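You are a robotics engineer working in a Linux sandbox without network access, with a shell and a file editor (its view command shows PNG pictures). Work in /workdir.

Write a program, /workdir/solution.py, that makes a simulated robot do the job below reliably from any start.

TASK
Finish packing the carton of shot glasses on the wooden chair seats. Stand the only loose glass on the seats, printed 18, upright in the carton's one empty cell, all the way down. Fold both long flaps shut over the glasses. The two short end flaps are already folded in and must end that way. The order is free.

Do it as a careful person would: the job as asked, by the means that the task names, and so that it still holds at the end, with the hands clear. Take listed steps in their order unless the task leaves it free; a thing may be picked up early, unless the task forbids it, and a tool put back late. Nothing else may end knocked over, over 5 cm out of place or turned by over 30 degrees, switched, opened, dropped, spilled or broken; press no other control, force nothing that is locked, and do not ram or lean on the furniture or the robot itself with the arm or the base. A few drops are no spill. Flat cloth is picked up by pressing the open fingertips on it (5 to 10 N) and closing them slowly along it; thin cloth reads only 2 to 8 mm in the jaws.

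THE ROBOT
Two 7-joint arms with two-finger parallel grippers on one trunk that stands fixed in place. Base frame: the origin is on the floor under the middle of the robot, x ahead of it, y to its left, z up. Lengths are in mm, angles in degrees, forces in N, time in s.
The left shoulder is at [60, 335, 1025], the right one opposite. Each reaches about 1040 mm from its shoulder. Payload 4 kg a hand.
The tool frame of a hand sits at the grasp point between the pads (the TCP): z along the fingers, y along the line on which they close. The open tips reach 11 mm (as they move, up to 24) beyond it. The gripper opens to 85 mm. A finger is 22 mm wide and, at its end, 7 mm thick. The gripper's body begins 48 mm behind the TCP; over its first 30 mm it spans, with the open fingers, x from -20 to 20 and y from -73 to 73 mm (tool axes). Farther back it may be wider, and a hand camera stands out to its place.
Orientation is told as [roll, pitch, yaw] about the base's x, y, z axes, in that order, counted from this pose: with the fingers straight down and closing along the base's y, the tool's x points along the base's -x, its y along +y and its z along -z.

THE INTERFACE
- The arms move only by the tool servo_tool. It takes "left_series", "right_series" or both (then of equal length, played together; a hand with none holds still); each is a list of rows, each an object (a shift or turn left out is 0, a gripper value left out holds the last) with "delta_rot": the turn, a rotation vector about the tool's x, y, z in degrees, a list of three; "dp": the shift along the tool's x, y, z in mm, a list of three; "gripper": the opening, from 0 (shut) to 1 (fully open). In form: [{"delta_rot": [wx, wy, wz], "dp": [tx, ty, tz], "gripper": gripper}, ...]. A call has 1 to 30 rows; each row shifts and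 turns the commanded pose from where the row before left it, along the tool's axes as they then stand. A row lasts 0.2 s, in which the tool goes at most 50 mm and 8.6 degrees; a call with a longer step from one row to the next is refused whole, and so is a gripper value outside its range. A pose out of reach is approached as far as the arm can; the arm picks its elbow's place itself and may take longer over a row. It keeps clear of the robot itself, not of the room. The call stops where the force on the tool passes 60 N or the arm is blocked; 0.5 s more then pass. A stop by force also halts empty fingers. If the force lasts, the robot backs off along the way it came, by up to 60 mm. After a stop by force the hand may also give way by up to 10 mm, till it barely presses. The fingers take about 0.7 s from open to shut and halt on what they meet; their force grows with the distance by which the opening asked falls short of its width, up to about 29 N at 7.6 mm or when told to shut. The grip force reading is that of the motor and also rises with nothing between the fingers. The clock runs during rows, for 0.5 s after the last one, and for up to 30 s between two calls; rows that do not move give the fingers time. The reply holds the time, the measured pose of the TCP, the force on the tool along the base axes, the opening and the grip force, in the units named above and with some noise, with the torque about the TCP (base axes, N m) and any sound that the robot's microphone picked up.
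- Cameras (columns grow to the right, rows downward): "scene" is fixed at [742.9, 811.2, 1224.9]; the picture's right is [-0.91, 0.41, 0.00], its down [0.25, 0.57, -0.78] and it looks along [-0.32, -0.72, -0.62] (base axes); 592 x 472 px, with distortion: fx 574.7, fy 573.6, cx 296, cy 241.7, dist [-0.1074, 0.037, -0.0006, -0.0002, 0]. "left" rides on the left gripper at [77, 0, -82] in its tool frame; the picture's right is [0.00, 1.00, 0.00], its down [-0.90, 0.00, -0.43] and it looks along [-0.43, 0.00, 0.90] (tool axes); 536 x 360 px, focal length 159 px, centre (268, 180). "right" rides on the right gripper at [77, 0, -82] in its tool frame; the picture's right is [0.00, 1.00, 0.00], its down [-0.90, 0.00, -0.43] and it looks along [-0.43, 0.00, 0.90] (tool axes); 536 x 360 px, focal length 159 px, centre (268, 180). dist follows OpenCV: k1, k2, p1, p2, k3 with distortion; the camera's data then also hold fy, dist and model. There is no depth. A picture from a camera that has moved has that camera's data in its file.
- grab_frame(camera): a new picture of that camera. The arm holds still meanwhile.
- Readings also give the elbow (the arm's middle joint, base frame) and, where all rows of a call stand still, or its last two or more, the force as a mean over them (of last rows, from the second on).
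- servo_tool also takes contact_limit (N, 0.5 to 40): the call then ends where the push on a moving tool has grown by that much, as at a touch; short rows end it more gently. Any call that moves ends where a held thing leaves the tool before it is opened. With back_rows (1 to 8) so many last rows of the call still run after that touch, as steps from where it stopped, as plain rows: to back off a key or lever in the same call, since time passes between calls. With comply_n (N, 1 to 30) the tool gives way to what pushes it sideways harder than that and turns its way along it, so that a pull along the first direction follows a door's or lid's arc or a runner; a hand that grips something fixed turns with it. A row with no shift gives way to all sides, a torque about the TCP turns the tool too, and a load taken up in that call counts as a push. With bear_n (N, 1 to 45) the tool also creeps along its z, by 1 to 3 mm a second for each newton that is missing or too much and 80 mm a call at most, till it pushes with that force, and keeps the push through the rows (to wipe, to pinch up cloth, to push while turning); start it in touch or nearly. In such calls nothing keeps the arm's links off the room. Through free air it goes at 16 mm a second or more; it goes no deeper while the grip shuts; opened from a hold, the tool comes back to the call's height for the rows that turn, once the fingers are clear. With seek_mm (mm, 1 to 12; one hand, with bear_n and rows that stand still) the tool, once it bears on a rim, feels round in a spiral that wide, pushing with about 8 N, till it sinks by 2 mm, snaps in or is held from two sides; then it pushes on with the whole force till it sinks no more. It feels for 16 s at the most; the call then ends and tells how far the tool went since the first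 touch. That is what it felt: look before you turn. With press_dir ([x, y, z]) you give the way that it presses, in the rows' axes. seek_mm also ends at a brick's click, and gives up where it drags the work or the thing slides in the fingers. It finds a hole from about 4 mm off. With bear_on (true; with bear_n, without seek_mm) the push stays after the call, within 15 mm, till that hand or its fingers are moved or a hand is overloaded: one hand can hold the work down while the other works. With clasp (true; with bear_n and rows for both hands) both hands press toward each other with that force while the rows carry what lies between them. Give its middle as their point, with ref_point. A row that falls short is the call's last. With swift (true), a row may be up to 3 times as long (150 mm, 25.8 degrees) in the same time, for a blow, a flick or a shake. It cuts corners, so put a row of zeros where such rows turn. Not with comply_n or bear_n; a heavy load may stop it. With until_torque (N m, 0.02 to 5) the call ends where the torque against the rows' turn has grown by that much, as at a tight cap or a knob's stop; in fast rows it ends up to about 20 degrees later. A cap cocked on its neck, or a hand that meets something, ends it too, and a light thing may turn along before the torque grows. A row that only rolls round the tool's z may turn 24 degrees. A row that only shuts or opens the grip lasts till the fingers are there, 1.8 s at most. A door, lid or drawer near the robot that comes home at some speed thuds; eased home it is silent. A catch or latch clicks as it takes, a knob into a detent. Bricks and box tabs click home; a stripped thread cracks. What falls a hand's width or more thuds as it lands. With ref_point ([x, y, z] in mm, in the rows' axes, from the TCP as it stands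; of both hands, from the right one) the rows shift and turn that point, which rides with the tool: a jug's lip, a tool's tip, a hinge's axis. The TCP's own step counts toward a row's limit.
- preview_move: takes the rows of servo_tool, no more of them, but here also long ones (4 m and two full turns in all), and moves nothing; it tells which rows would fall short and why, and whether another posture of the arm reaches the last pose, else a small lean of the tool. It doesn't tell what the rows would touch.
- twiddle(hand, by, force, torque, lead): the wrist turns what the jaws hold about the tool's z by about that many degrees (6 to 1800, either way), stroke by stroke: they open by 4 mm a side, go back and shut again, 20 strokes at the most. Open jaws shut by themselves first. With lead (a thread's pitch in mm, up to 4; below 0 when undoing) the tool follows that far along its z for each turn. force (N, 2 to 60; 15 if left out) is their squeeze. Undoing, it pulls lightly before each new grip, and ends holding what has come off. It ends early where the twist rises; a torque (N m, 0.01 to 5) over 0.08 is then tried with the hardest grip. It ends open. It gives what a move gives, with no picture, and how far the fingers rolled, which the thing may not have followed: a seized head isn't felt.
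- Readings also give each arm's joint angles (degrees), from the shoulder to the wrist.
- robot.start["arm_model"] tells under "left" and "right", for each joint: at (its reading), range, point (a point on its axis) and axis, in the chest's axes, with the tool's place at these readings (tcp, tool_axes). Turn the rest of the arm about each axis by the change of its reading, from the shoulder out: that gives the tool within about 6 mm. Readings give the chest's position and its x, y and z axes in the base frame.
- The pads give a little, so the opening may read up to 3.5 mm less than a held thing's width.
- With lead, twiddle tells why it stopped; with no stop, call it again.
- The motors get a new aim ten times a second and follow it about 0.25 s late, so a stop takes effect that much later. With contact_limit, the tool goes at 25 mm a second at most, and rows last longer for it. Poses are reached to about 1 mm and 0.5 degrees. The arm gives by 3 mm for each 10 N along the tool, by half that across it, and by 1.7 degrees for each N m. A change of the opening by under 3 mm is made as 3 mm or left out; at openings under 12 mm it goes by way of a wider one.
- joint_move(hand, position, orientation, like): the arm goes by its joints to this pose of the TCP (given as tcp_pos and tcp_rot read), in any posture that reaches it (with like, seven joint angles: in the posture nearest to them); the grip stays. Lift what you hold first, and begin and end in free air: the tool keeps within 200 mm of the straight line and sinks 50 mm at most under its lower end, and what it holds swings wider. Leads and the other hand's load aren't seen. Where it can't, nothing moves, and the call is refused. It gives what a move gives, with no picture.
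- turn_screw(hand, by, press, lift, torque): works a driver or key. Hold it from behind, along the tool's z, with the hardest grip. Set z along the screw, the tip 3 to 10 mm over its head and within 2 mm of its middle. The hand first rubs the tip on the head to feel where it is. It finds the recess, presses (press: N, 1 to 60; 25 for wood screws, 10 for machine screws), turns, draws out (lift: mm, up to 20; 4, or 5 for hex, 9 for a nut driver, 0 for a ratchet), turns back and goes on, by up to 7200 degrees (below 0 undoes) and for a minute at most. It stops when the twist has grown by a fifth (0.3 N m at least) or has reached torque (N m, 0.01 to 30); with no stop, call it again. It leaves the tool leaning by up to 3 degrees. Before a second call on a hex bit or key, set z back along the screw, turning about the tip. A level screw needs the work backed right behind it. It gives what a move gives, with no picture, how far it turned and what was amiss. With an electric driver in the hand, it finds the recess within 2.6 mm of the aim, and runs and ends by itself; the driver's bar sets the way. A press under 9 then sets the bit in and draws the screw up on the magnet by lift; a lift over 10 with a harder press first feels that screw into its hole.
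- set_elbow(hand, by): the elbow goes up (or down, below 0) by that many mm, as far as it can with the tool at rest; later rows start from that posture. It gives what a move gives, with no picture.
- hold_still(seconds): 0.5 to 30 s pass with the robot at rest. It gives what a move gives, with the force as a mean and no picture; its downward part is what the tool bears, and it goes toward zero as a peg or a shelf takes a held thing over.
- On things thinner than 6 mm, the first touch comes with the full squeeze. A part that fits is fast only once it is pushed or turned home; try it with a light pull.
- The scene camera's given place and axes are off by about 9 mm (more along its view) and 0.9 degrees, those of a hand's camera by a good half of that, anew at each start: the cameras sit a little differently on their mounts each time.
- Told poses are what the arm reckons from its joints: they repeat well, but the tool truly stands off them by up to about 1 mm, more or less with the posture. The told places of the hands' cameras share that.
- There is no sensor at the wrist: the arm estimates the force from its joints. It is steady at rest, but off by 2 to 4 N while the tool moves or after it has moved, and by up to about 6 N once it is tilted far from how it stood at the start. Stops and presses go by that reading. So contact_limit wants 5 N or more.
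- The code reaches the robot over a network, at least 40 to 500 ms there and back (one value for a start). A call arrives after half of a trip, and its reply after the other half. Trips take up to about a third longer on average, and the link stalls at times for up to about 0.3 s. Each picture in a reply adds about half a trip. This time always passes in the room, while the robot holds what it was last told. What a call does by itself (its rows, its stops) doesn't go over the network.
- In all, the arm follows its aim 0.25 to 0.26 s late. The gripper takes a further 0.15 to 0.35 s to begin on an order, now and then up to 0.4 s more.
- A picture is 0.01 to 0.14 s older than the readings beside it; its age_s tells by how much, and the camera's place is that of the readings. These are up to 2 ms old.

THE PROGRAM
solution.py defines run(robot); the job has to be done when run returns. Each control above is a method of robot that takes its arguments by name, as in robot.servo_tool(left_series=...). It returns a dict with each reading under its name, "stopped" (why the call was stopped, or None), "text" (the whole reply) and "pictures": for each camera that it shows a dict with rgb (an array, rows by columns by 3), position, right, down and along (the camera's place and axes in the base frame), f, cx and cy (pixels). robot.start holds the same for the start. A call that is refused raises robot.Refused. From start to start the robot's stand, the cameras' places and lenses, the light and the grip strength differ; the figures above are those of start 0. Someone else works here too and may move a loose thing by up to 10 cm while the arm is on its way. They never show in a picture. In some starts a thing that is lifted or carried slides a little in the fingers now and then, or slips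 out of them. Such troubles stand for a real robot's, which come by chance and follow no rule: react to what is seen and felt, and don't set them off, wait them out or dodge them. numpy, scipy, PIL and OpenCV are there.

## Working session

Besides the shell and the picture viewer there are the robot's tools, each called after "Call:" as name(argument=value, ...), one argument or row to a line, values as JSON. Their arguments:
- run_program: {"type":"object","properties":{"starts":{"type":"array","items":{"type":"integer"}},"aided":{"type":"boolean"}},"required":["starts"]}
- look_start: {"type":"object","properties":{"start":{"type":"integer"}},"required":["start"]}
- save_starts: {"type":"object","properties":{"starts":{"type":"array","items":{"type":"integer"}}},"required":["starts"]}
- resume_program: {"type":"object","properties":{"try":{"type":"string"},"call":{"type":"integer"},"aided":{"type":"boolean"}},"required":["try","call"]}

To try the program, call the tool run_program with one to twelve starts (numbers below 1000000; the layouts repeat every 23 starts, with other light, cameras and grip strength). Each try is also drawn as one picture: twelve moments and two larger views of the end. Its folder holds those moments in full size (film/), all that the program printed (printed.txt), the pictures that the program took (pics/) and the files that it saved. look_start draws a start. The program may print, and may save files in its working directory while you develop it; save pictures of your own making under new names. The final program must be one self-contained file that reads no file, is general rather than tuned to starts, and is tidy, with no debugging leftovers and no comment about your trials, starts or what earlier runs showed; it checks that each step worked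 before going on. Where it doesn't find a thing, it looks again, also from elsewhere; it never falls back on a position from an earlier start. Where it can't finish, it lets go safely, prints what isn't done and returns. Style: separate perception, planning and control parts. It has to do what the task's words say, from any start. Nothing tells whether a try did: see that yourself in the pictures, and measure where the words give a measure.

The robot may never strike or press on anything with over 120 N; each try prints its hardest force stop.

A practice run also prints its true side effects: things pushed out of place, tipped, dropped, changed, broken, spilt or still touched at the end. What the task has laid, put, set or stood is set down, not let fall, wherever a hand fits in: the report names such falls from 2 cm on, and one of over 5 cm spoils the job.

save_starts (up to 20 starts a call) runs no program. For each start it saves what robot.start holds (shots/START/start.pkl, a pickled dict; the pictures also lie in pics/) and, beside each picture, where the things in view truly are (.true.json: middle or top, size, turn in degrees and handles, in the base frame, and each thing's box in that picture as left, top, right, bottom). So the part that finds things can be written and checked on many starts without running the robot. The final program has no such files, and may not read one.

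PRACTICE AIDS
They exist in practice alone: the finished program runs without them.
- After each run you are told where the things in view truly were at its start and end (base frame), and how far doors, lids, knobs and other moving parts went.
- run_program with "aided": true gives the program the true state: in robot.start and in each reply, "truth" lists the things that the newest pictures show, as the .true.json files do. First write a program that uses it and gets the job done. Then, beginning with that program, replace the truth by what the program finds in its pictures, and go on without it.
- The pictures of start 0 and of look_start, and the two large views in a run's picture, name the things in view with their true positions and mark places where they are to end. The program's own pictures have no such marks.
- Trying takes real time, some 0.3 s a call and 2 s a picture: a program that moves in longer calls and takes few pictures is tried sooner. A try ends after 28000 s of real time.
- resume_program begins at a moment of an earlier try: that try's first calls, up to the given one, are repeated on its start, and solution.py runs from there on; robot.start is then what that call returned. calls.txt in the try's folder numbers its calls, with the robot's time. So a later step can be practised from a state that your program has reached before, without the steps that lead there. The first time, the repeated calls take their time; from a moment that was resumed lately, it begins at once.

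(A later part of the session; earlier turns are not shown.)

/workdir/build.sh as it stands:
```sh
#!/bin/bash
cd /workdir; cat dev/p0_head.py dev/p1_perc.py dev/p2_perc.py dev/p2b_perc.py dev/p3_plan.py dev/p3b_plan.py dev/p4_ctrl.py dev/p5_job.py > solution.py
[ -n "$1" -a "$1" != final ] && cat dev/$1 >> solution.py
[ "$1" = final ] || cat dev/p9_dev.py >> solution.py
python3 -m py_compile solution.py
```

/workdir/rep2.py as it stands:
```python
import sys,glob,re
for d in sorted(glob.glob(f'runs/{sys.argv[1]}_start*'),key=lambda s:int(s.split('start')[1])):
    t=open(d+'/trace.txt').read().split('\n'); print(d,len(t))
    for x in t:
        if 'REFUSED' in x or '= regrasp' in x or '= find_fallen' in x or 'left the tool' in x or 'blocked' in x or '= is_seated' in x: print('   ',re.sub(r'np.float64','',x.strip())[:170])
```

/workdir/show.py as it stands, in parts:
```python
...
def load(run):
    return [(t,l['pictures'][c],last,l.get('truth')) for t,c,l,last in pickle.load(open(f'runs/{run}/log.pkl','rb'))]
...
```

Call:
run_program(
  starts=[21,5,8,13,16,2],
  aided=true,
)

```text
start 21: the program ran to its end; ended at 589 s after 277 calls; force stops 0; side effects: none; picture: runs/035_start21/film.png
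truly, at the start (base frame, mm): glass middle [490.0, -200.0, 413.0], turned -180.0 degrees; carton B second row middle cell top [512.0, 120.0, 385.0], turned 180.0 degrees; carton b wide flap middle [540.0, 18.0, 499.0], turned to 112.0 degrees (shut 0.0, open 170.0); carton b narrow flap middle [540.0, 216.0, 483.0], turned to 112.0 degrees (shut 0.0, open 170.0); ring light head middle [652.0, -335.0, 813.0], turned to 0.0 degrees (shut -55.0, open 8.0); smallest bag pack middle [733.0, 325.0, 438.0]; right wooden chair middle [660.0, -239.0, 495.0], turned 178.0 degrees; short bag pack middle [720.0, 320.0, 422.0], turned -94.0 degrees; ring light middle [678.0, -308.0, 556.0], turned 180.0 degrees; medium bag pack middle [710.0, 317.0, 406.0], turned -88.0 degrees; long bag pack middle [706.0, 315.0, 390.0], turned -92.0 degrees; ring light power button middle [634.0, -322.0, 406.0], slid to -0.0 (shut 0.0, open 2.0); left wooden chair middle [678.0, 184.0, 495.0], turned 178.0 degrees; glass middle [568.0, 65.0, 416.0], turned -115.0 degrees; glass middle [513.0, 65.0, 416.0], turned -173.0 degrees; glass middle [623.0, 65.0, 416.0], turned -33.0 degrees
truly, at the end (base frame, mm): carton B second row middle cell top [513.0, 120.0, 385.0], turned 180.0 degrees; carton b wide flap middle [540.0, 87.0, 452.0], turned to -0.0 degrees (shut 0.0, open 170.0); carton b narrow flap middle [540.0, 171.0, 452.0], turned to -0.0 degrees (shut 0.0, open 170.0); ring light head middle [652.0, -334.0, 813.0], turned to 0.2 degrees (shut -55.0, open 8.0); carton b near dust flap middle [449.0, 120.0, 450.0], turned to -0.0 degrees (shut 0.0, open 125.0); glass middle [458.0, 65.0, 416.0], turned -18.0 degrees; glass middle [458.0, 175.0, 416.0], turned 120.0 degrees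; glass middle [513.0, 65.0, 416.0], turned -173.0 degrees; glass middle [513.0, 175.0, 416.0], turned 37.0 degrees; glass middle [568.0, 65.0, 416.0], turned -115.0 degrees; glass middle [568.0, 175.0, 416.0], turned -109.0 degrees; right wooden chair middle [660.0, -239.0, 495.0], turned 178.0 degrees; smallest bag pack middle [733.0, 325.0, 438.0]; glass middle [458.0, 120.0, 416.0], turned -144.0 degrees; ring light middle [678.0, -308.0, 556.0], turned 180.0 degrees; glass middle [623.0, 65.0, 416.0], turned -33.0 degrees
truly, parts that move: carton b wide flap turns from 0 (shut) to 170 (open) degrees: 112 at the start, -0 to 112 on the way, -0 at the end; carton b narrow flap turns from 0 (shut) to 170 (open) degrees: 112 at the start, -0 to 112 on the way, -0 at the end; ring light head turns from -55 (shut) to 8 (open) degrees: 0 at the start, 0 to 0.2 on the way, 0.2 at the end; ring light power button slides from 0 (shut) to 2 (open) mm: -0 at the start, -0 to -0 on the way, -0 at the end; carton b near dust flap turns from 0 (shut) to 125 (open) degrees: -0 at the start, -0 to -0 on the way, -0 at the end; carton b far dust flap turns from 0 (shut) to 125 (open) degrees: -0 at the start, -0 to -0 on the way, -0 at the end
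laid free Glass(x=-26.01991835555394, y=-212.78563293544653, tilt=88.0, heading=61.152898404959274)
Done: the glass stands in its cell and both long flaps are shut.

start 5: the program ran to its end; ended at 309 s after 148 calls; force stops 0; side effects: none; picture: runs/035_start5/film.png
truly, at the start (base frame, mm): glass middle [490.0, -200.0, 413.0], turned 180.0 degrees; carton B second row middle cell top [513.0, 120.0, 385.0], turned 180.0 degrees; carton b wide flap middle [540.0, 18.0, 499.0], turned to 112.0 degrees (shut 0.0, open 170.0); carton b narrow flap middle [540.0, 216.0, 483.0], turned to 112.0 degrees (shut 0.0, open 170.0); ring light head middle [652.0, -335.0, 813.0], turned to 0.0 degrees (shut -55.0, open 8.0); carton b near dust flap middle [449.0, 120.0, 450.0], turned to -0.0 degrees (shut 0.0, open 125.0); glass middle [458.0, 175.0, 416.0], turned 120.0 degrees; glass middle [513.0, 175.0, 416.0], turned 37.0 degrees; glass middle [568.0, 175.0, 416.0], turned -109.0 degrees; carton b far dust flap middle [631.0, 120.0, 450.0], turned to -0.0 degrees (shut 0.0, open 125.0); glass middle [458.0, 120.0, 416.0], turned -144.0 degrees; divider middle [540.0, 120.0, 413.0], turned 180.0 degrees; glass middle [568.0, 120.0, 416.0], turned -118.0 degrees; carton middle [540.0, 120.0, 416.0], turned 180.0 degrees; glass middle [623.0, 175.0, 416.0], turned 33.0 degrees; glass middle [513.0, 65.0, 416.0], turned -173.0 degrees
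truly, at the end (base frame, mm): glass middle [511.0, 120.0, 416.0], turned 0.0 degrees; carton B second row middle cell top [513.0, 120.0, 385.0], turned 180.0 degrees; carton b wide flap middle [540.0, 86.0, 452.0], turned to -0.0 degrees (shut 0.0, open 170.0); carton b narrow flap middle [540.0, 170.0, 452.0], turned to -0.0 degrees (shut 0.0, open 170.0); ring light head middle [652.0, -335.0, 813.0], turned to 0.2 degrees (shut -55.0, open 8.0); carton b near dust flap middle [449.0, 120.0, 450.0], turned to -0.0 degrees (shut 0.0, open 125.0); glass middle [458.0, 65.0, 416.0], turned -18.0 degrees; glass middle [458.0, 175.0, 416.0], turned 120.0 degrees; glass middle [513.0, 65.0, 416.0], turned -173.0 degrees; glass middle [513.0, 175.0, 416.0], turned 37.0 degrees; glass middle [568.0, 65.0, 416.0], turned -115.0 degrees; glass middle [568.0, 175.0, 416.0], turned -109.0 degrees; right wooden chair middle [660.0, -239.0, 495.0], turned 178.0 degrees; glass middle [458.0, 120.0, 416.0], turned -144.0 degrees; smallest bag pack middle [733.0, 325.0, 438.0]; glass middle [623.0, 65.0, 416.0], turned -33.0 degrees
truly, parts that move: carton b wide flap turns from 0 (shut) to 170 (open) degrees: 112 at the start, -0 to 112 on the way, -0 at the end; carton b narrow flap turns from 0 (shut) to 170 (open) degrees: 112 at the start, -0 to 112 on the way, -0 at the end; ring light head turns from -55 (shut) to 8 (open) degrees: 0 at the start, 0 to 0.2 on the way, 0.2 at the end; carton b near dust flap turns from 0 (shut) to 125 (open) degrees: -0 at the start, -0 to -0 on the way, -0 at the end; carton b far dust flap turns from 0 (shut) to 125 (open) degrees: -0 at the start, -0 to -0 on the way, -0 at the end; ring light power button slides from 0 (shut) to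 2 (open) mm: -0 at the start, -0 to -0 on the way, -0 at the end
laid stand Glass(x=-35.318868561368014, y=-151.20081868588395, tilt=0.0, heading=0.0)
The glass slipped out (stopped in row 7 (right hand): the held thing left the tool; the commanded pose is now the measured one).
The glass slipped out (stopped in row 5 (right hand): the held thing left the tool; the commanded pose is now the measured one).
Done: the glass stands in its cell and both long flaps are shut.

start 8: the program ran to its end; ended at 417 s after 205 calls; force stops 0; side effects: none; picture: runs/035_start8/film.png
truly, at the start (base frame, mm): glass middle [490.0, -200.0, 413.0], turned 180.0 degrees; carton B second row middle cell top [513.0, 120.0, 385.0], turned 180.0 degrees; carton b wide flap middle [540.0, 18.0, 499.0], turned to 112.0 degrees (shut 0.0, open 170.0); carton b narrow flap middle [540.0, 216.0, 483.0], turned to 112.0 degrees (shut 0.0, open 170.0); ring light head middle [652.0, -335.0, 813.0], turned to 0.0 degrees (shut -55.0, open 8.0); carton b near dust flap middle [449.0, 120.0, 450.0], turned to -0.0 degrees (shut 0.0, open 125.0); glass middle [458.0, 175.0, 416.0], turned 120.0 degrees; glass middle [513.0, 175.0, 416.0], turned 37.0 degrees; glass middle [568.0, 175.0, 416.0], turned -109.0 degrees; glass middle [458.0, 120.0, 416.0], turned -144.0 degrees; divider middle [540.0, 120.0, 413.0], turned 180.0 degrees; carton b far dust flap middle [631.0, 120.0, 450.0], turned to -0.0 degrees (shut 0.0, open 125.0); carton middle [540.0, 120.0, 416.0], turned 180.0 degrees; glass middle [568.0, 120.0, 416.0], turned -118.0 degrees; glass middle [623.0, 175.0, 416.0], turned 33.0 degrees; glass middle [458.0, 65.0, 416.0], turned -18.0 degrees
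truly, at the end (base frame, mm): glass middle [513.0, 120.0, 416.0], turned 180.0 degrees; carton B second row middle cell top [513.0, 120.0, 385.0], turned 180.0 degrees; carton b wide flap middle [540.0, 86.0, 452.0], turned to -0.0 degrees (shut 0.0, open 170.0); carton b narrow flap middle [540.0, 170.0, 452.0], turned to -0.0 degrees (shut 0.0, open 170.0); ring light head middle [652.0, -335.0, 813.0], turned to 0.2 degrees (shut -55.0, open 8.0); carton b near dust flap middle [449.0, 120.0, 450.0], turned to -0.0 degrees (shut 0.0, open 125.0); glass middle [458.0, 175.0, 416.0], turned 120.0 degrees; glass middle [458.0, 65.0, 416.0], turned -18.0 degrees; glass middle [513.0, 175.0, 416.0], turned 37.0 degrees; glass middle [513.0, 65.0, 416.0], turned -173.0 degrees; glass middle [568.0, 175.0, 416.0], turned -109.0 degrees; glass middle [568.0, 65.0, 416.0], turned -115.0 degrees; right wooden chair middle [660.0, -239.0, 495.0], turned 178.0 degrees; smallest bag pack middle [733.0, 325.0, 438.0]; glass middle [458.0, 120.0, 416.0], turned -144.0 degrees; glass middle [623.0, 175.0, 416.0], turned 33.0 degrees
truly, parts that move: carton b wide flap turns from 0 (shut) to 170 (open) degrees: 112 at the start, -0 to 112 on the way, -0 at the end; carton b narrow flap turns from 0 (shut) to 170 (open) degrees: 112 at the start, -0 to 112 on the way, -0 at the end; ring light head turns from -55 (shut) to 8 (open) degrees: 0 at the start, 0 to 0.2 on the way, 0.2 at the end; carton b near dust flap turns from 0 (shut) to 125 (open) degrees: -0 at the start, -0 to -0 on the way, -0 at the end; carton b far dust flap turns from 0 (shut) to 125 (open) degrees: -0 at the start, -0 to -0 on the way, -0 at the end; ring light power button slides from 0 (shut) to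 2 (open) mm: -0 at the start, -0 to -0 on the way, -0 at the end
laid free Glass(x=-59.17156369072456, y=-253.16426550938831, tilt=88.0, heading=-178.12087087849628)
Done: the glass stands in its cell and both long flaps are shut.

start 13: the program ran to its end; ended at 611 s after 275 calls; force stops 0; side effects: none; picture: runs/035_start13/film.png
truly, at the start (base frame, mm): glass middle [490.0, -200.0, 413.0], turned 180.0 degrees; carton B second row middle cell top [513.0, 120.0, 385.0], turned 180.0 degrees; carton b wide flap middle [540.0, 18.0, 499.0], turned to 112.0 degrees (shut 0.0, open 170.0); carton b narrow flap middle [540.0, 216.0, 483.0], turned to 112.0 degrees (shut 0.0, open 170.0); ring light head middle [652.0, -335.0, 813.0], turned to 0.0 degrees (shut -55.0, open 8.0); glass middle [513.0, 175.0, 416.0], turned 37.0 degrees; glass middle [568.0, 175.0, 416.0], turned -109.0 degrees; carton b near dust flap middle [449.0, 120.0, 450.0], turned to -0.0 degrees (shut 0.0, open 125.0); carton b far dust flap middle [631.0, 120.0, 450.0], turned to -0.0 degrees (shut 0.0, open 125.0); right wooden chair middle [660.0, -239.0, 495.0], turned 178.0 degrees; smallest bag pack middle [733.0, 325.0, 438.0]; glass middle [458.0, 175.0, 416.0], turned 120.0 degrees; glass middle [623.0, 175.0, 416.0], turned 33.0 degrees; short bag pack middle [720.0, 320.0, 422.0], turned -94.0 degrees; left wooden chair middle [678.0, 184.0, 495.0], turned 178.0 degrees; divider middle [540.0, 120.0, 413.0], turned 180.0 degrees
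truly, at the end (base frame, mm): glass middle [513.0, 123.0, 416.0], turned 135.0 degrees; carton B second row middle cell top [513.0, 120.0, 385.0], turned 180.0 degrees; carton b wide flap middle [540.0, 86.0, 452.0], turned to -0.0 degrees (shut 0.0, open 170.0); carton b narrow flap middle [540.0, 170.0, 452.0], turned to -0.0 degrees (shut 0.0, open 170.0); ring light head middle [652.0, -335.0, 813.0], turned to 0.2 degrees (shut -55.0, open 8.0); carton b near dust flap middle [449.0, 120.0, 450.0], turned to -0.0 degrees (shut 0.0, open 125.0); glass middle [458.0, 175.0, 416.0], turned 120.0 degrees; glass middle [458.0, 65.0, 416.0], turned -18.0 degrees; glass middle [513.0, 175.0, 416.0], turned 37.0 degrees; glass middle [513.0, 65.0, 416.0], turned -173.0 degrees; glass middle [568.0, 175.0, 416.0], turned -109.0 degrees; glass middle [568.0, 65.0, 416.0], turned -115.0 degrees; right wooden chair middle [660.0, -239.0, 495.0], turned 178.0 degrees; glass middle [458.0, 120.0, 416.0], turned -144.0 degrees; smallest bag pack middle [733.0, 325.0, 438.0]; glass middle [623.0, 65.0, 416.0], turned -33.0 degrees
truly, parts that move: carton b wide flap turns from 0 (shut) to 170 (open) degrees: 112 at the start, -0 to 112 on the way, -0 at the end; carton b narrow flap turns from 0 (shut) to 170 (open) degrees: 112 at the start, -0 to 112 on the way, -0 at the end; ring light head turns from -55 (shut) to 8 (open) degrees: 0 at the start, 0 to 0.2 on the way, 0.2 at the end; carton b near dust flap turns from 0 (shut) to 125 (open) degrees: -0 at the start, -0 to -0 on the way, -0 at the end; carton b far dust flap turns from 0 (shut) to 125 (open) degrees: -0 at the start, -0 to -0 on the way, -0 at the end; ring light power button slides from 0 (shut) to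 2 (open) mm: -0 at the start, -0 to -0 on the way, -0 at the end
laid free Glass(x=-44.1686964157075, y=-276.70434303269917, tilt=88.0, heading=-28.574694171050993)
Done: the glass stands in its cell and both long flaps are shut.

start 16: the program ran to its end; ended at 302 s after 136 calls; force stops 0; side effects: none; picture: runs/035_start16/film.png
truly, at the start (base frame, mm): glass middle [490.0, -200.0, 413.0], turned 180.0 degrees; carton B second row middle cell top [513.0, 120.0, 385.0], turned 180.0 degrees; carton b wide flap middle [540.0, 18.0, 499.0], turned to 112.0 degrees (shut 0.0, open 170.0); carton b narrow flap middle [540.0, 216.0, 483.0], turned to 112.0 degrees (shut 0.0, open 170.0); ring light head middle [652.0, -335.0, 813.0], turned to 0.0 degrees (shut -55.0, open 8.0); glass middle [645.0, 650.0, 781.0], turned -85.0 degrees; glass middle [715.0, 650.0, 781.0], turned -73.0 degrees; smallest bag pack middle [733.0, 325.0, 438.0]; short bag pack middle [720.0, 320.0, 422.0], turned -94.0 degrees; ring light middle [678.0, -309.0, 556.0], turned 180.0 degrees; medium bag pack middle [710.0, 317.0, 406.0], turned -88.0 degrees; right wooden chair middle [660.0, -239.0, 495.0], turned 178.0 degrees; long bag pack middle [706.0, 315.0, 390.0], turned -92.0 degrees; ring light power button middle [634.0, -322.0, 406.0], slid to -0.0 (shut 0.0, open 2.0); left wooden chair middle [678.0, 184.0, 495.0], turned 178.0 degrees; glass middle [623.0, 175.0, 416.0], turned 33.0 degrees
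truly, at the end (base frame, mm): carton B second row middle cell top [513.0, 120.0, 385.0], turned 180.0 degrees; carton b wide flap middle [540.0, 86.0, 452.0], turned to -0.0 degrees (shut 0.0, open 170.0); carton b narrow flap middle [540.0, 170.0, 452.0], turned to -0.0 degrees (shut 0.0, open 170.0); ring light head middle [652.0, -335.0, 813.0], turned to 0.1 degrees (shut -55.0, open 8.0); glass middle [645.0, 650.0, 781.0], turned -85.0 degrees; carton b near dust flap middle [449.0, 120.0, 450.0], turned to -0.0 degrees (shut 0.0, open 125.0); glass middle [458.0, 175.0, 416.0], turned 120.0 degrees; glass middle [715.0, 650.0, 781.0], turned -73.0 degrees; glass middle [458.0, 65.0, 416.0], turned -18.0 degrees; glass middle [513.0, 175.0, 416.0], turned 37.0 degrees; glass middle [513.0, 65.0, 416.0], turned -173.0 degrees; glass middle [568.0, 65.0, 416.0], turned -115.0 degrees; glass middle [568.0, 175.0, 416.0], turned -109.0 degrees; right wooden chair middle [660.0, -239.0, 495.0], turned 178.0 degrees; glass middle [458.0, 120.0, 416.0], turned -144.0 degrees; smallest bag pack middle [733.0, 325.0, 438.0]
truly, parts that move: carton b wide flap turns from 0 (shut) to 170 (open) degrees: 112 at the start, -0 to 112 on the way, -0 at the end; carton b narrow flap turns from 0 (shut) to 170 (open) degrees: 112 at the start, -0 to 112 on the way, -0 at the end; ring light head turns from -55 (shut) to 8 (open) degrees: 0 at the start, 0 to 0.1 on the way, 0.1 at the end; ring light power button slides from 0 (shut) to 2 (open) mm: -0 at the start, -0 to -0 on the way, -0 at the end; carton b near dust flap turns from 0 (shut) to 125 (open) degrees: -0 at the start, -0 to -0 on the way, -0 at the end; carton b far dust flap turns from 0 (shut) to 125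 (open) degrees: -0 at the start, -0 to -0 on the way, -0 at the end; bottom cabinet door turns from 0 (shut) to 92 (open) degrees: -0 at the start, -0 to -0 on the way, -0 at the end; second cabinet door turns from 0 (shut) to 92 (open) degrees: 89.8 at the start, 89.8 to 89.8 on the way, 89.8 at the end
laid stand Glass(x=-33.36858537948973, y=-130.02870860504132, tilt=0.0, heading=0.0)
Done: the glass stands in its cell and both long flaps are shut.

start 2: the program ran to its end; ended at 251 s after 131 calls; force stops 0; side effects: none; picture: runs/035_start2/film.png
truly, at the start (base frame, mm): glass middle [490.0, -200.0, 413.0], turned 180.0 degrees; carton B second row middle cell top [513.0, 120.0, 385.0], turned 180.0 degrees; carton b wide flap middle [540.0, 18.0, 499.0], turned to 112.0 degrees (shut 0.0, open 170.0); carton b narrow flap middle [540.0, 216.0, 483.0], turned to 112.0 degrees (shut 0.0, open 170.0); ring light head middle [652.0, -335.0, 813.0], turned to 0.0 degrees (shut -55.0, open 8.0); right wooden chair middle [660.0, -239.0, 495.0], turned 178.0 degrees; carton b near dust flap middle [449.0, 120.0, 450.0], turned to -0.0 degrees (shut 0.0, open 125.0); ring light middle [678.0, -309.0, 556.0], turned 180.0 degrees; glass middle [458.0, 175.0, 416.0], turned 120.0 degrees; glass middle [513.0, 175.0, 416.0], turned 37.0 degrees; glass middle [513.0, 65.0, 416.0], turned -173.0 degrees; glass middle [568.0, 65.0, 416.0], turned -115.0 degrees; glass middle [458.0, 65.0, 416.0], turned -18.0 degrees; glass middle [568.0, 175.0, 416.0], turned -109.0 degrees; glass middle [623.0, 65.0, 416.0], turned -33.0 degrees; glass middle [458.0, 120.0, 416.0], turned -144.0 degrees
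truly, at the end (base frame, mm): glass middle [513.0, 118.0, 416.0], turned 120.0 degrees; carton B second row middle cell top [513.0, 120.0, 385.0], turned 180.0 degrees; carton b wide flap middle [540.0, 86.0, 452.0], turned to -0.0 degrees (shut 0.0, open 170.0); carton b narrow flap middle [540.0, 170.0, 452.0], turned to -0.0 degrees (shut 0.0, open 170.0); ring light head middle [652.0, -335.0, 813.0], turned to 0.1 degrees (shut -55.0, open 8.0); carton b near dust flap middle [449.0, 120.0, 450.0], turned to -0.0 degrees (shut 0.0, open 125.0); glass middle [458.0, 175.0, 416.0], turned 120.0 degrees; glass middle [458.0, 65.0, 416.0], turned -18.0 degrees; glass middle [513.0, 175.0, 416.0], turned 37.0 degrees; glass middle [513.0, 65.0, 416.0], turned -173.0 degrees; glass middle [568.0, 175.0, 416.0], turned -109.0 degrees; glass middle [568.0, 65.0, 416.0], turned -115.0 degrees; right wooden chair middle [660.0, -239.0, 495.0], turned 178.0 degrees; smallest bag pack middle [733.0, 325.0, 438.0]; glass middle [458.0, 120.0, 416.0], turned -144.0 degrees; ring light middle [678.0, -309.0, 556.0], turned 180.0 degrees
truly, parts that move: carton b wide flap turns from 0 (shut) to 170 (open) degrees: 112 at the start, -0 to 112 on the way, -0 at the end; carton b narrow flap turns from 0 (shut) to 170 (open) degrees: 112 at the start, -0 to 112 on the way, -0 at the end; ring light head turns from -55 (shut) to 8 (open) degrees: 0 at the start, 0 to 0.1 on the way, 0.1 at the end; carton b near dust flap turns from 0 (shut) to 125 (open) degrees: -0 at the start, -0 to -0 on the way, -0 at the end; carton b far dust flap turns from 0 (shut) to 125 (open) degrees: -0 at the start, -0 to -0 on the way, -0 at the end
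laid stand Glass(x=-69.92439225278316, y=-143.4845747172651, tilt=0.0, heading=0.0)
Done: the glass stands in its cell and both long flaps are shut.
```

```bash
cd /workdir && python3 rep2.py 035; grep -n -B6 -A6 "left the tool" runs/035_start5/trace.txt | cut -c1-200; python3 - <<'EOF'
import pickle,numpy as np
for s in (21,16,5,8,13,2):
    log=pickle.load(open(f'/workdir/runs/035_start{s}/log.pkl','rb'))
    last=None
    for i,(k,tag,r) in enumerate(log):
        for g in r.get('truth',[]):
            if g['name']=='glass' and abs(g['centre'][0]-513)<10 and abs(g['centre'][1]-120)<10: last=(i,tag,g['centre'],g.get('tilt'))
    print(s,len(log),last)
EOF
```

```text
runs/035_start2 164
    = regrasp True
    = regrasp True
    = is_seated True
runs/035_start5 187
    = regrasp True
    = regrasp True
    94 move<leave_seat<carry<bring_to_cell 207.2 r [494.1, -91.4, 480.6] [0.0, 0.0, -0.2] F [-0.3, -1.2, 0.5] o 25.7 0.1 stopped in row 7 (right hand): the held thing left th
    104 move<leave_seat<carry<bring_to_cell 221.1 r [494.2, -92.4, 493.3] [0.0, 0.0, -0.2] F [-1.0, -1.0, -0.7] o 25.7 0.0 stopped in row 5 (right hand): the held thing left 
    = is_seated True
runs/035_start8 249
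    = regrasp True
    = regrasp True
    = find_fallen_glass Glass(x=(-58.48000000000002), y=(-257.68), tilt=88.0, heading=180)
    = regrasp True
    = is_seated True
runs/035_start13 332
    = regrasp True
    = regrasp True
    = find_fallen_glass Glass(x=(-41.52000000000002), y=(-277.03999999999996), tilt=88.0, heading=-28)
    = regrasp True
    = find_fallen_glass Glass(x=(-46.000000000000085), y=(-284.96000000000004), tilt=88.0, heading=178)
    = regrasp True
    = is_seated True
runs/035_start16 169
    = regrasp True
    = regrasp True
    = is_seated True
runs/035_start21 334
    = regrasp True
    = regrasp True
    = find_fallen_glass Glass(x=(-28.040000000000035), y=(-213.00000000000003), tilt=88.0, heading=59)
    = regrasp True
    = find_fallen_glass Glass(x=(-44.72000000000006), y=(-286.3200000000001), tilt=88.0, heading=180)
    = regrasp True
    = is_seated True
109-90 pic glass_nearby<grasp<pack_glass
110-   = find_loose_glass [ 496.2 -161.6  442.7]
111-91 feel_down<grasp<pack_glass 203.1 r [496.3, -161.7, 454.4] [0.1, 0.0, -0.2] F [-0.6, 0.2, 0.6] o 85.3 0.0  []
112-92 pic glass_nearby<grasp<pack_glass
113-   = find_loose_glass [ 496.7 -161.6  442.3]
114-93 set_opening<grasp<pack_glass 205.2 r [496.5, -161.7, 454.9] [0.1, 0.0, -0.2] F [-0.1, -0.1, 1.0] o 50.0 30.6  []
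115:94 move<leave_seat<carry<bring_to_cell 207.2 r [494.1, -91.4, 480.6] [0.0, 0.0, -0.2] F [-0.3, -1.2, 0.5] o 25.7 0.1 stopped in row 7 (right hand): the held thing left the tool; the commanded pose
116-95 set_opening<bring_to_cell<pack_glass 208.8 r [493.9, -91.8, 480.5] [0.1, 0.0, -0.2] F [0.0, -1.3, 0.6] o 56.4 0.1  []
117-96 move<move_to_height<bring_to_cell<pack_glass 209.9 r [493.6, -91.3, 489.9] [0.1, 0.0, -0.2] F [-0.3, 0.1, -0.1] o 56.4 0.1  []
118-97 bring_to_cell<pack_glass 212.1 r [493.8, -91.2, 489.5] [0.1, 0.0, -0.2] F [-0.3, 0.1, -0.2] o 56.4 0.1  []
119-98 pic glass_nearby<pack_glass
120-   = find_loose_glass [ 493.7 -116.9  442.7]
121-99 move<grasp<pack_glass 213.9 r [494.1, -117.1, 489.4] [0.1, 0.0, -0.2] F [-0.3, 0.1, 0.8] o 85.3 0.1  []
122-100 pic glass_nearby<grasp<pack_glass
123-   = find_loose_glass [ 493.7 -116.8  442.7]
124-101 feel_down<grasp<pack_glass 217.0 r [493.6, -117.2, 454.3] [0.0, 0.0, -0.2] F [-0.5, 1.1, 1.5] o 85.3 0.1  []
125-102 pic glass_nearby<grasp<pack_glass
126-   = find_loose_glass [ 494.  -116.8  442.6]
127-103 set_opening<grasp<pack_glass 219.4 r [493.9, -117.1, 455.2] [0.1, 0.0, -0.2] F [-0.4, 0.7, 1.9] o 49.7 30.7  []
128:104 move<leave_seat<carry<bring_to_cell 221.1 r [494.2, -92.4, 493.3] [0.0, 0.0, -0.2] F [-1.0, -1.0, -0.7] o 25.7 0.0 stopped in row 5 (right hand): the held thing left the tool; the commanded po
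129-105 set_opening<bring_to_cell<pack_glass 222.6 r [494.4, -92.4, 493.3] [0.1, 0.0, -0.2] F [-1.1, -1.3, -0.8] o 56.4 0.0  []
130-106 move<move_to_height<bring_to_cell<pack_glass 223.6 r [494.3, -92.4, 493.3] [0.1, 0.0, -0.2] F [-1.1, -1.3, -0.8] o 56.4 0.0  []
131-107 bring_to_cell<pack_glass 225.9 r [494.4, -92.4, 493.3] [0.1, 0.0, -0.2] F [-1.0, -1.3, -0.8] o 56.4 0.1  []
132-108 pic glass_nearby<pack_glass
133-   = find_loose_glass [492.5 -96.6 442.7]
134-109 move<grasp<pack_glass 228.0 r [492.2, -97.1, 489.9] [0.1, 0.0, -0.2] F [-0.3, 0.8, 1.4] o 85.3 0.1  []
21 277 (276, 'move<withdraw', [512.0, 122.0, 416.0], 0)
16 136 (135, 'move<withdraw', [513.0, 121.0, 416.0], 0)
5 148 (147, 'move<withdraw', [511.0, 120.0, 416.0], 0)
8 205 (204, 'move<withdraw', [513.0, 120.0, 416.0], 0)
13 275 (274, 'move<withdraw', [513.0, 123.0, 416.0], 0)
2 131 (130, 'move<withdraw', [513.0, 118.0, 416.0], 0)
```

View /workdir/runs/035_start5/film.png

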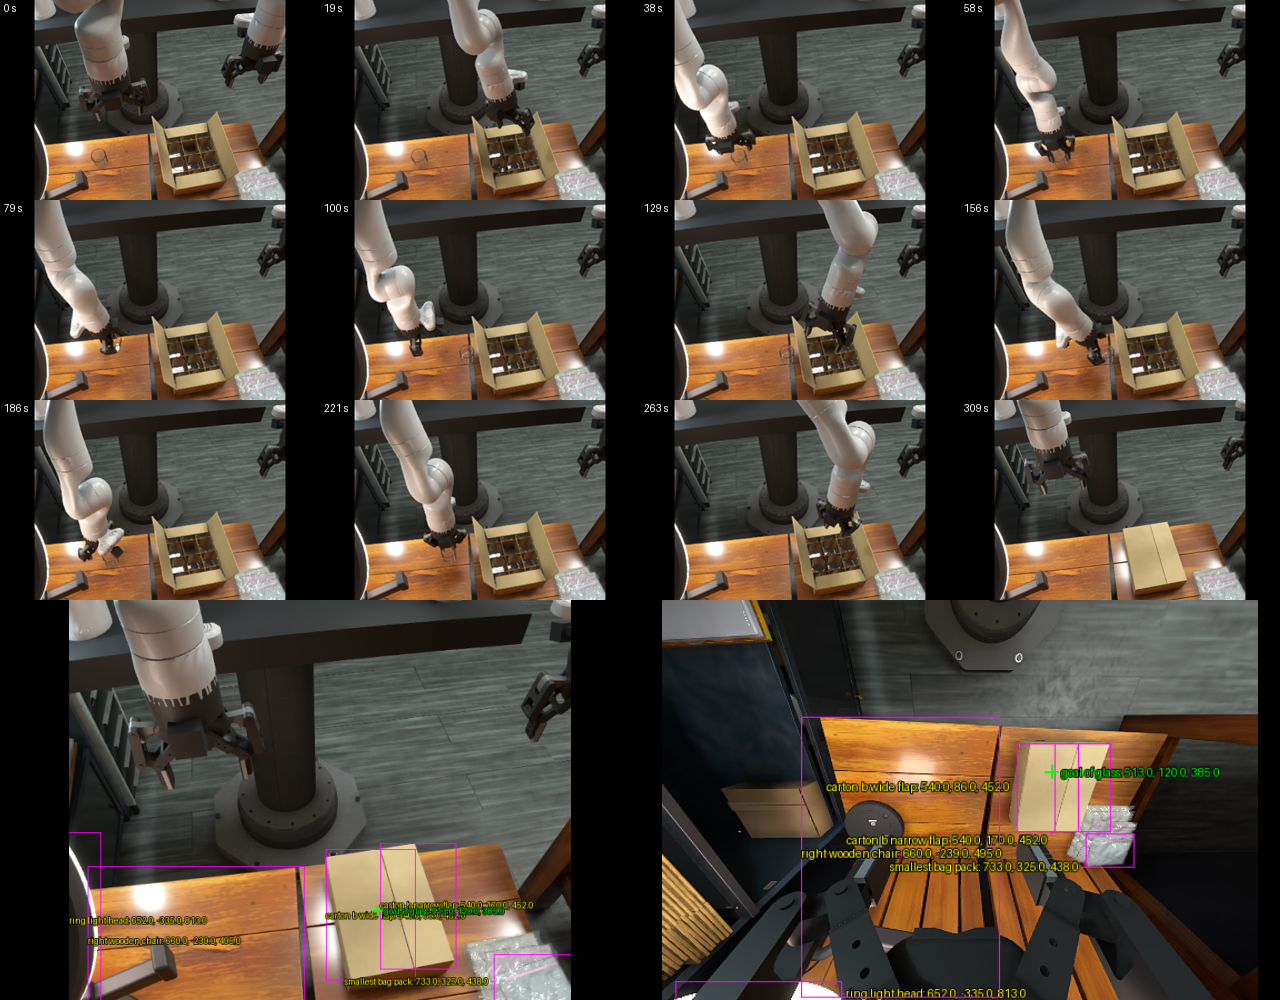

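```bash
cd /workdir && ./build.sh final && tail -14 solution.py && grep -n -i "DEV ONLY\|pickle\|open(" solution.py; md5sum solution.py
```

```text
            if side < 0 and not self.is_over_carton:
                self.leave_seat(rest[0][2])
            hand.move((at_height(hand.aim[0], rest[0][2]), hand.aim[1]), rest, within=15.0)


def run(robot):
    job = Packing(robot)
    for step in (job.do, job.withdraw):
        try:
            step()
        except (JobError, robot.Refused) as error:
            print(f"Stopped: {error}.")
    print("Not done: " + "; ".join(job.to_do) + "." if job.to_do
          else "Done: the glass stands in its cell and both long flaps are shut.")
68b01da978ca91cd849d9e1c5f357a66  solution.py
```

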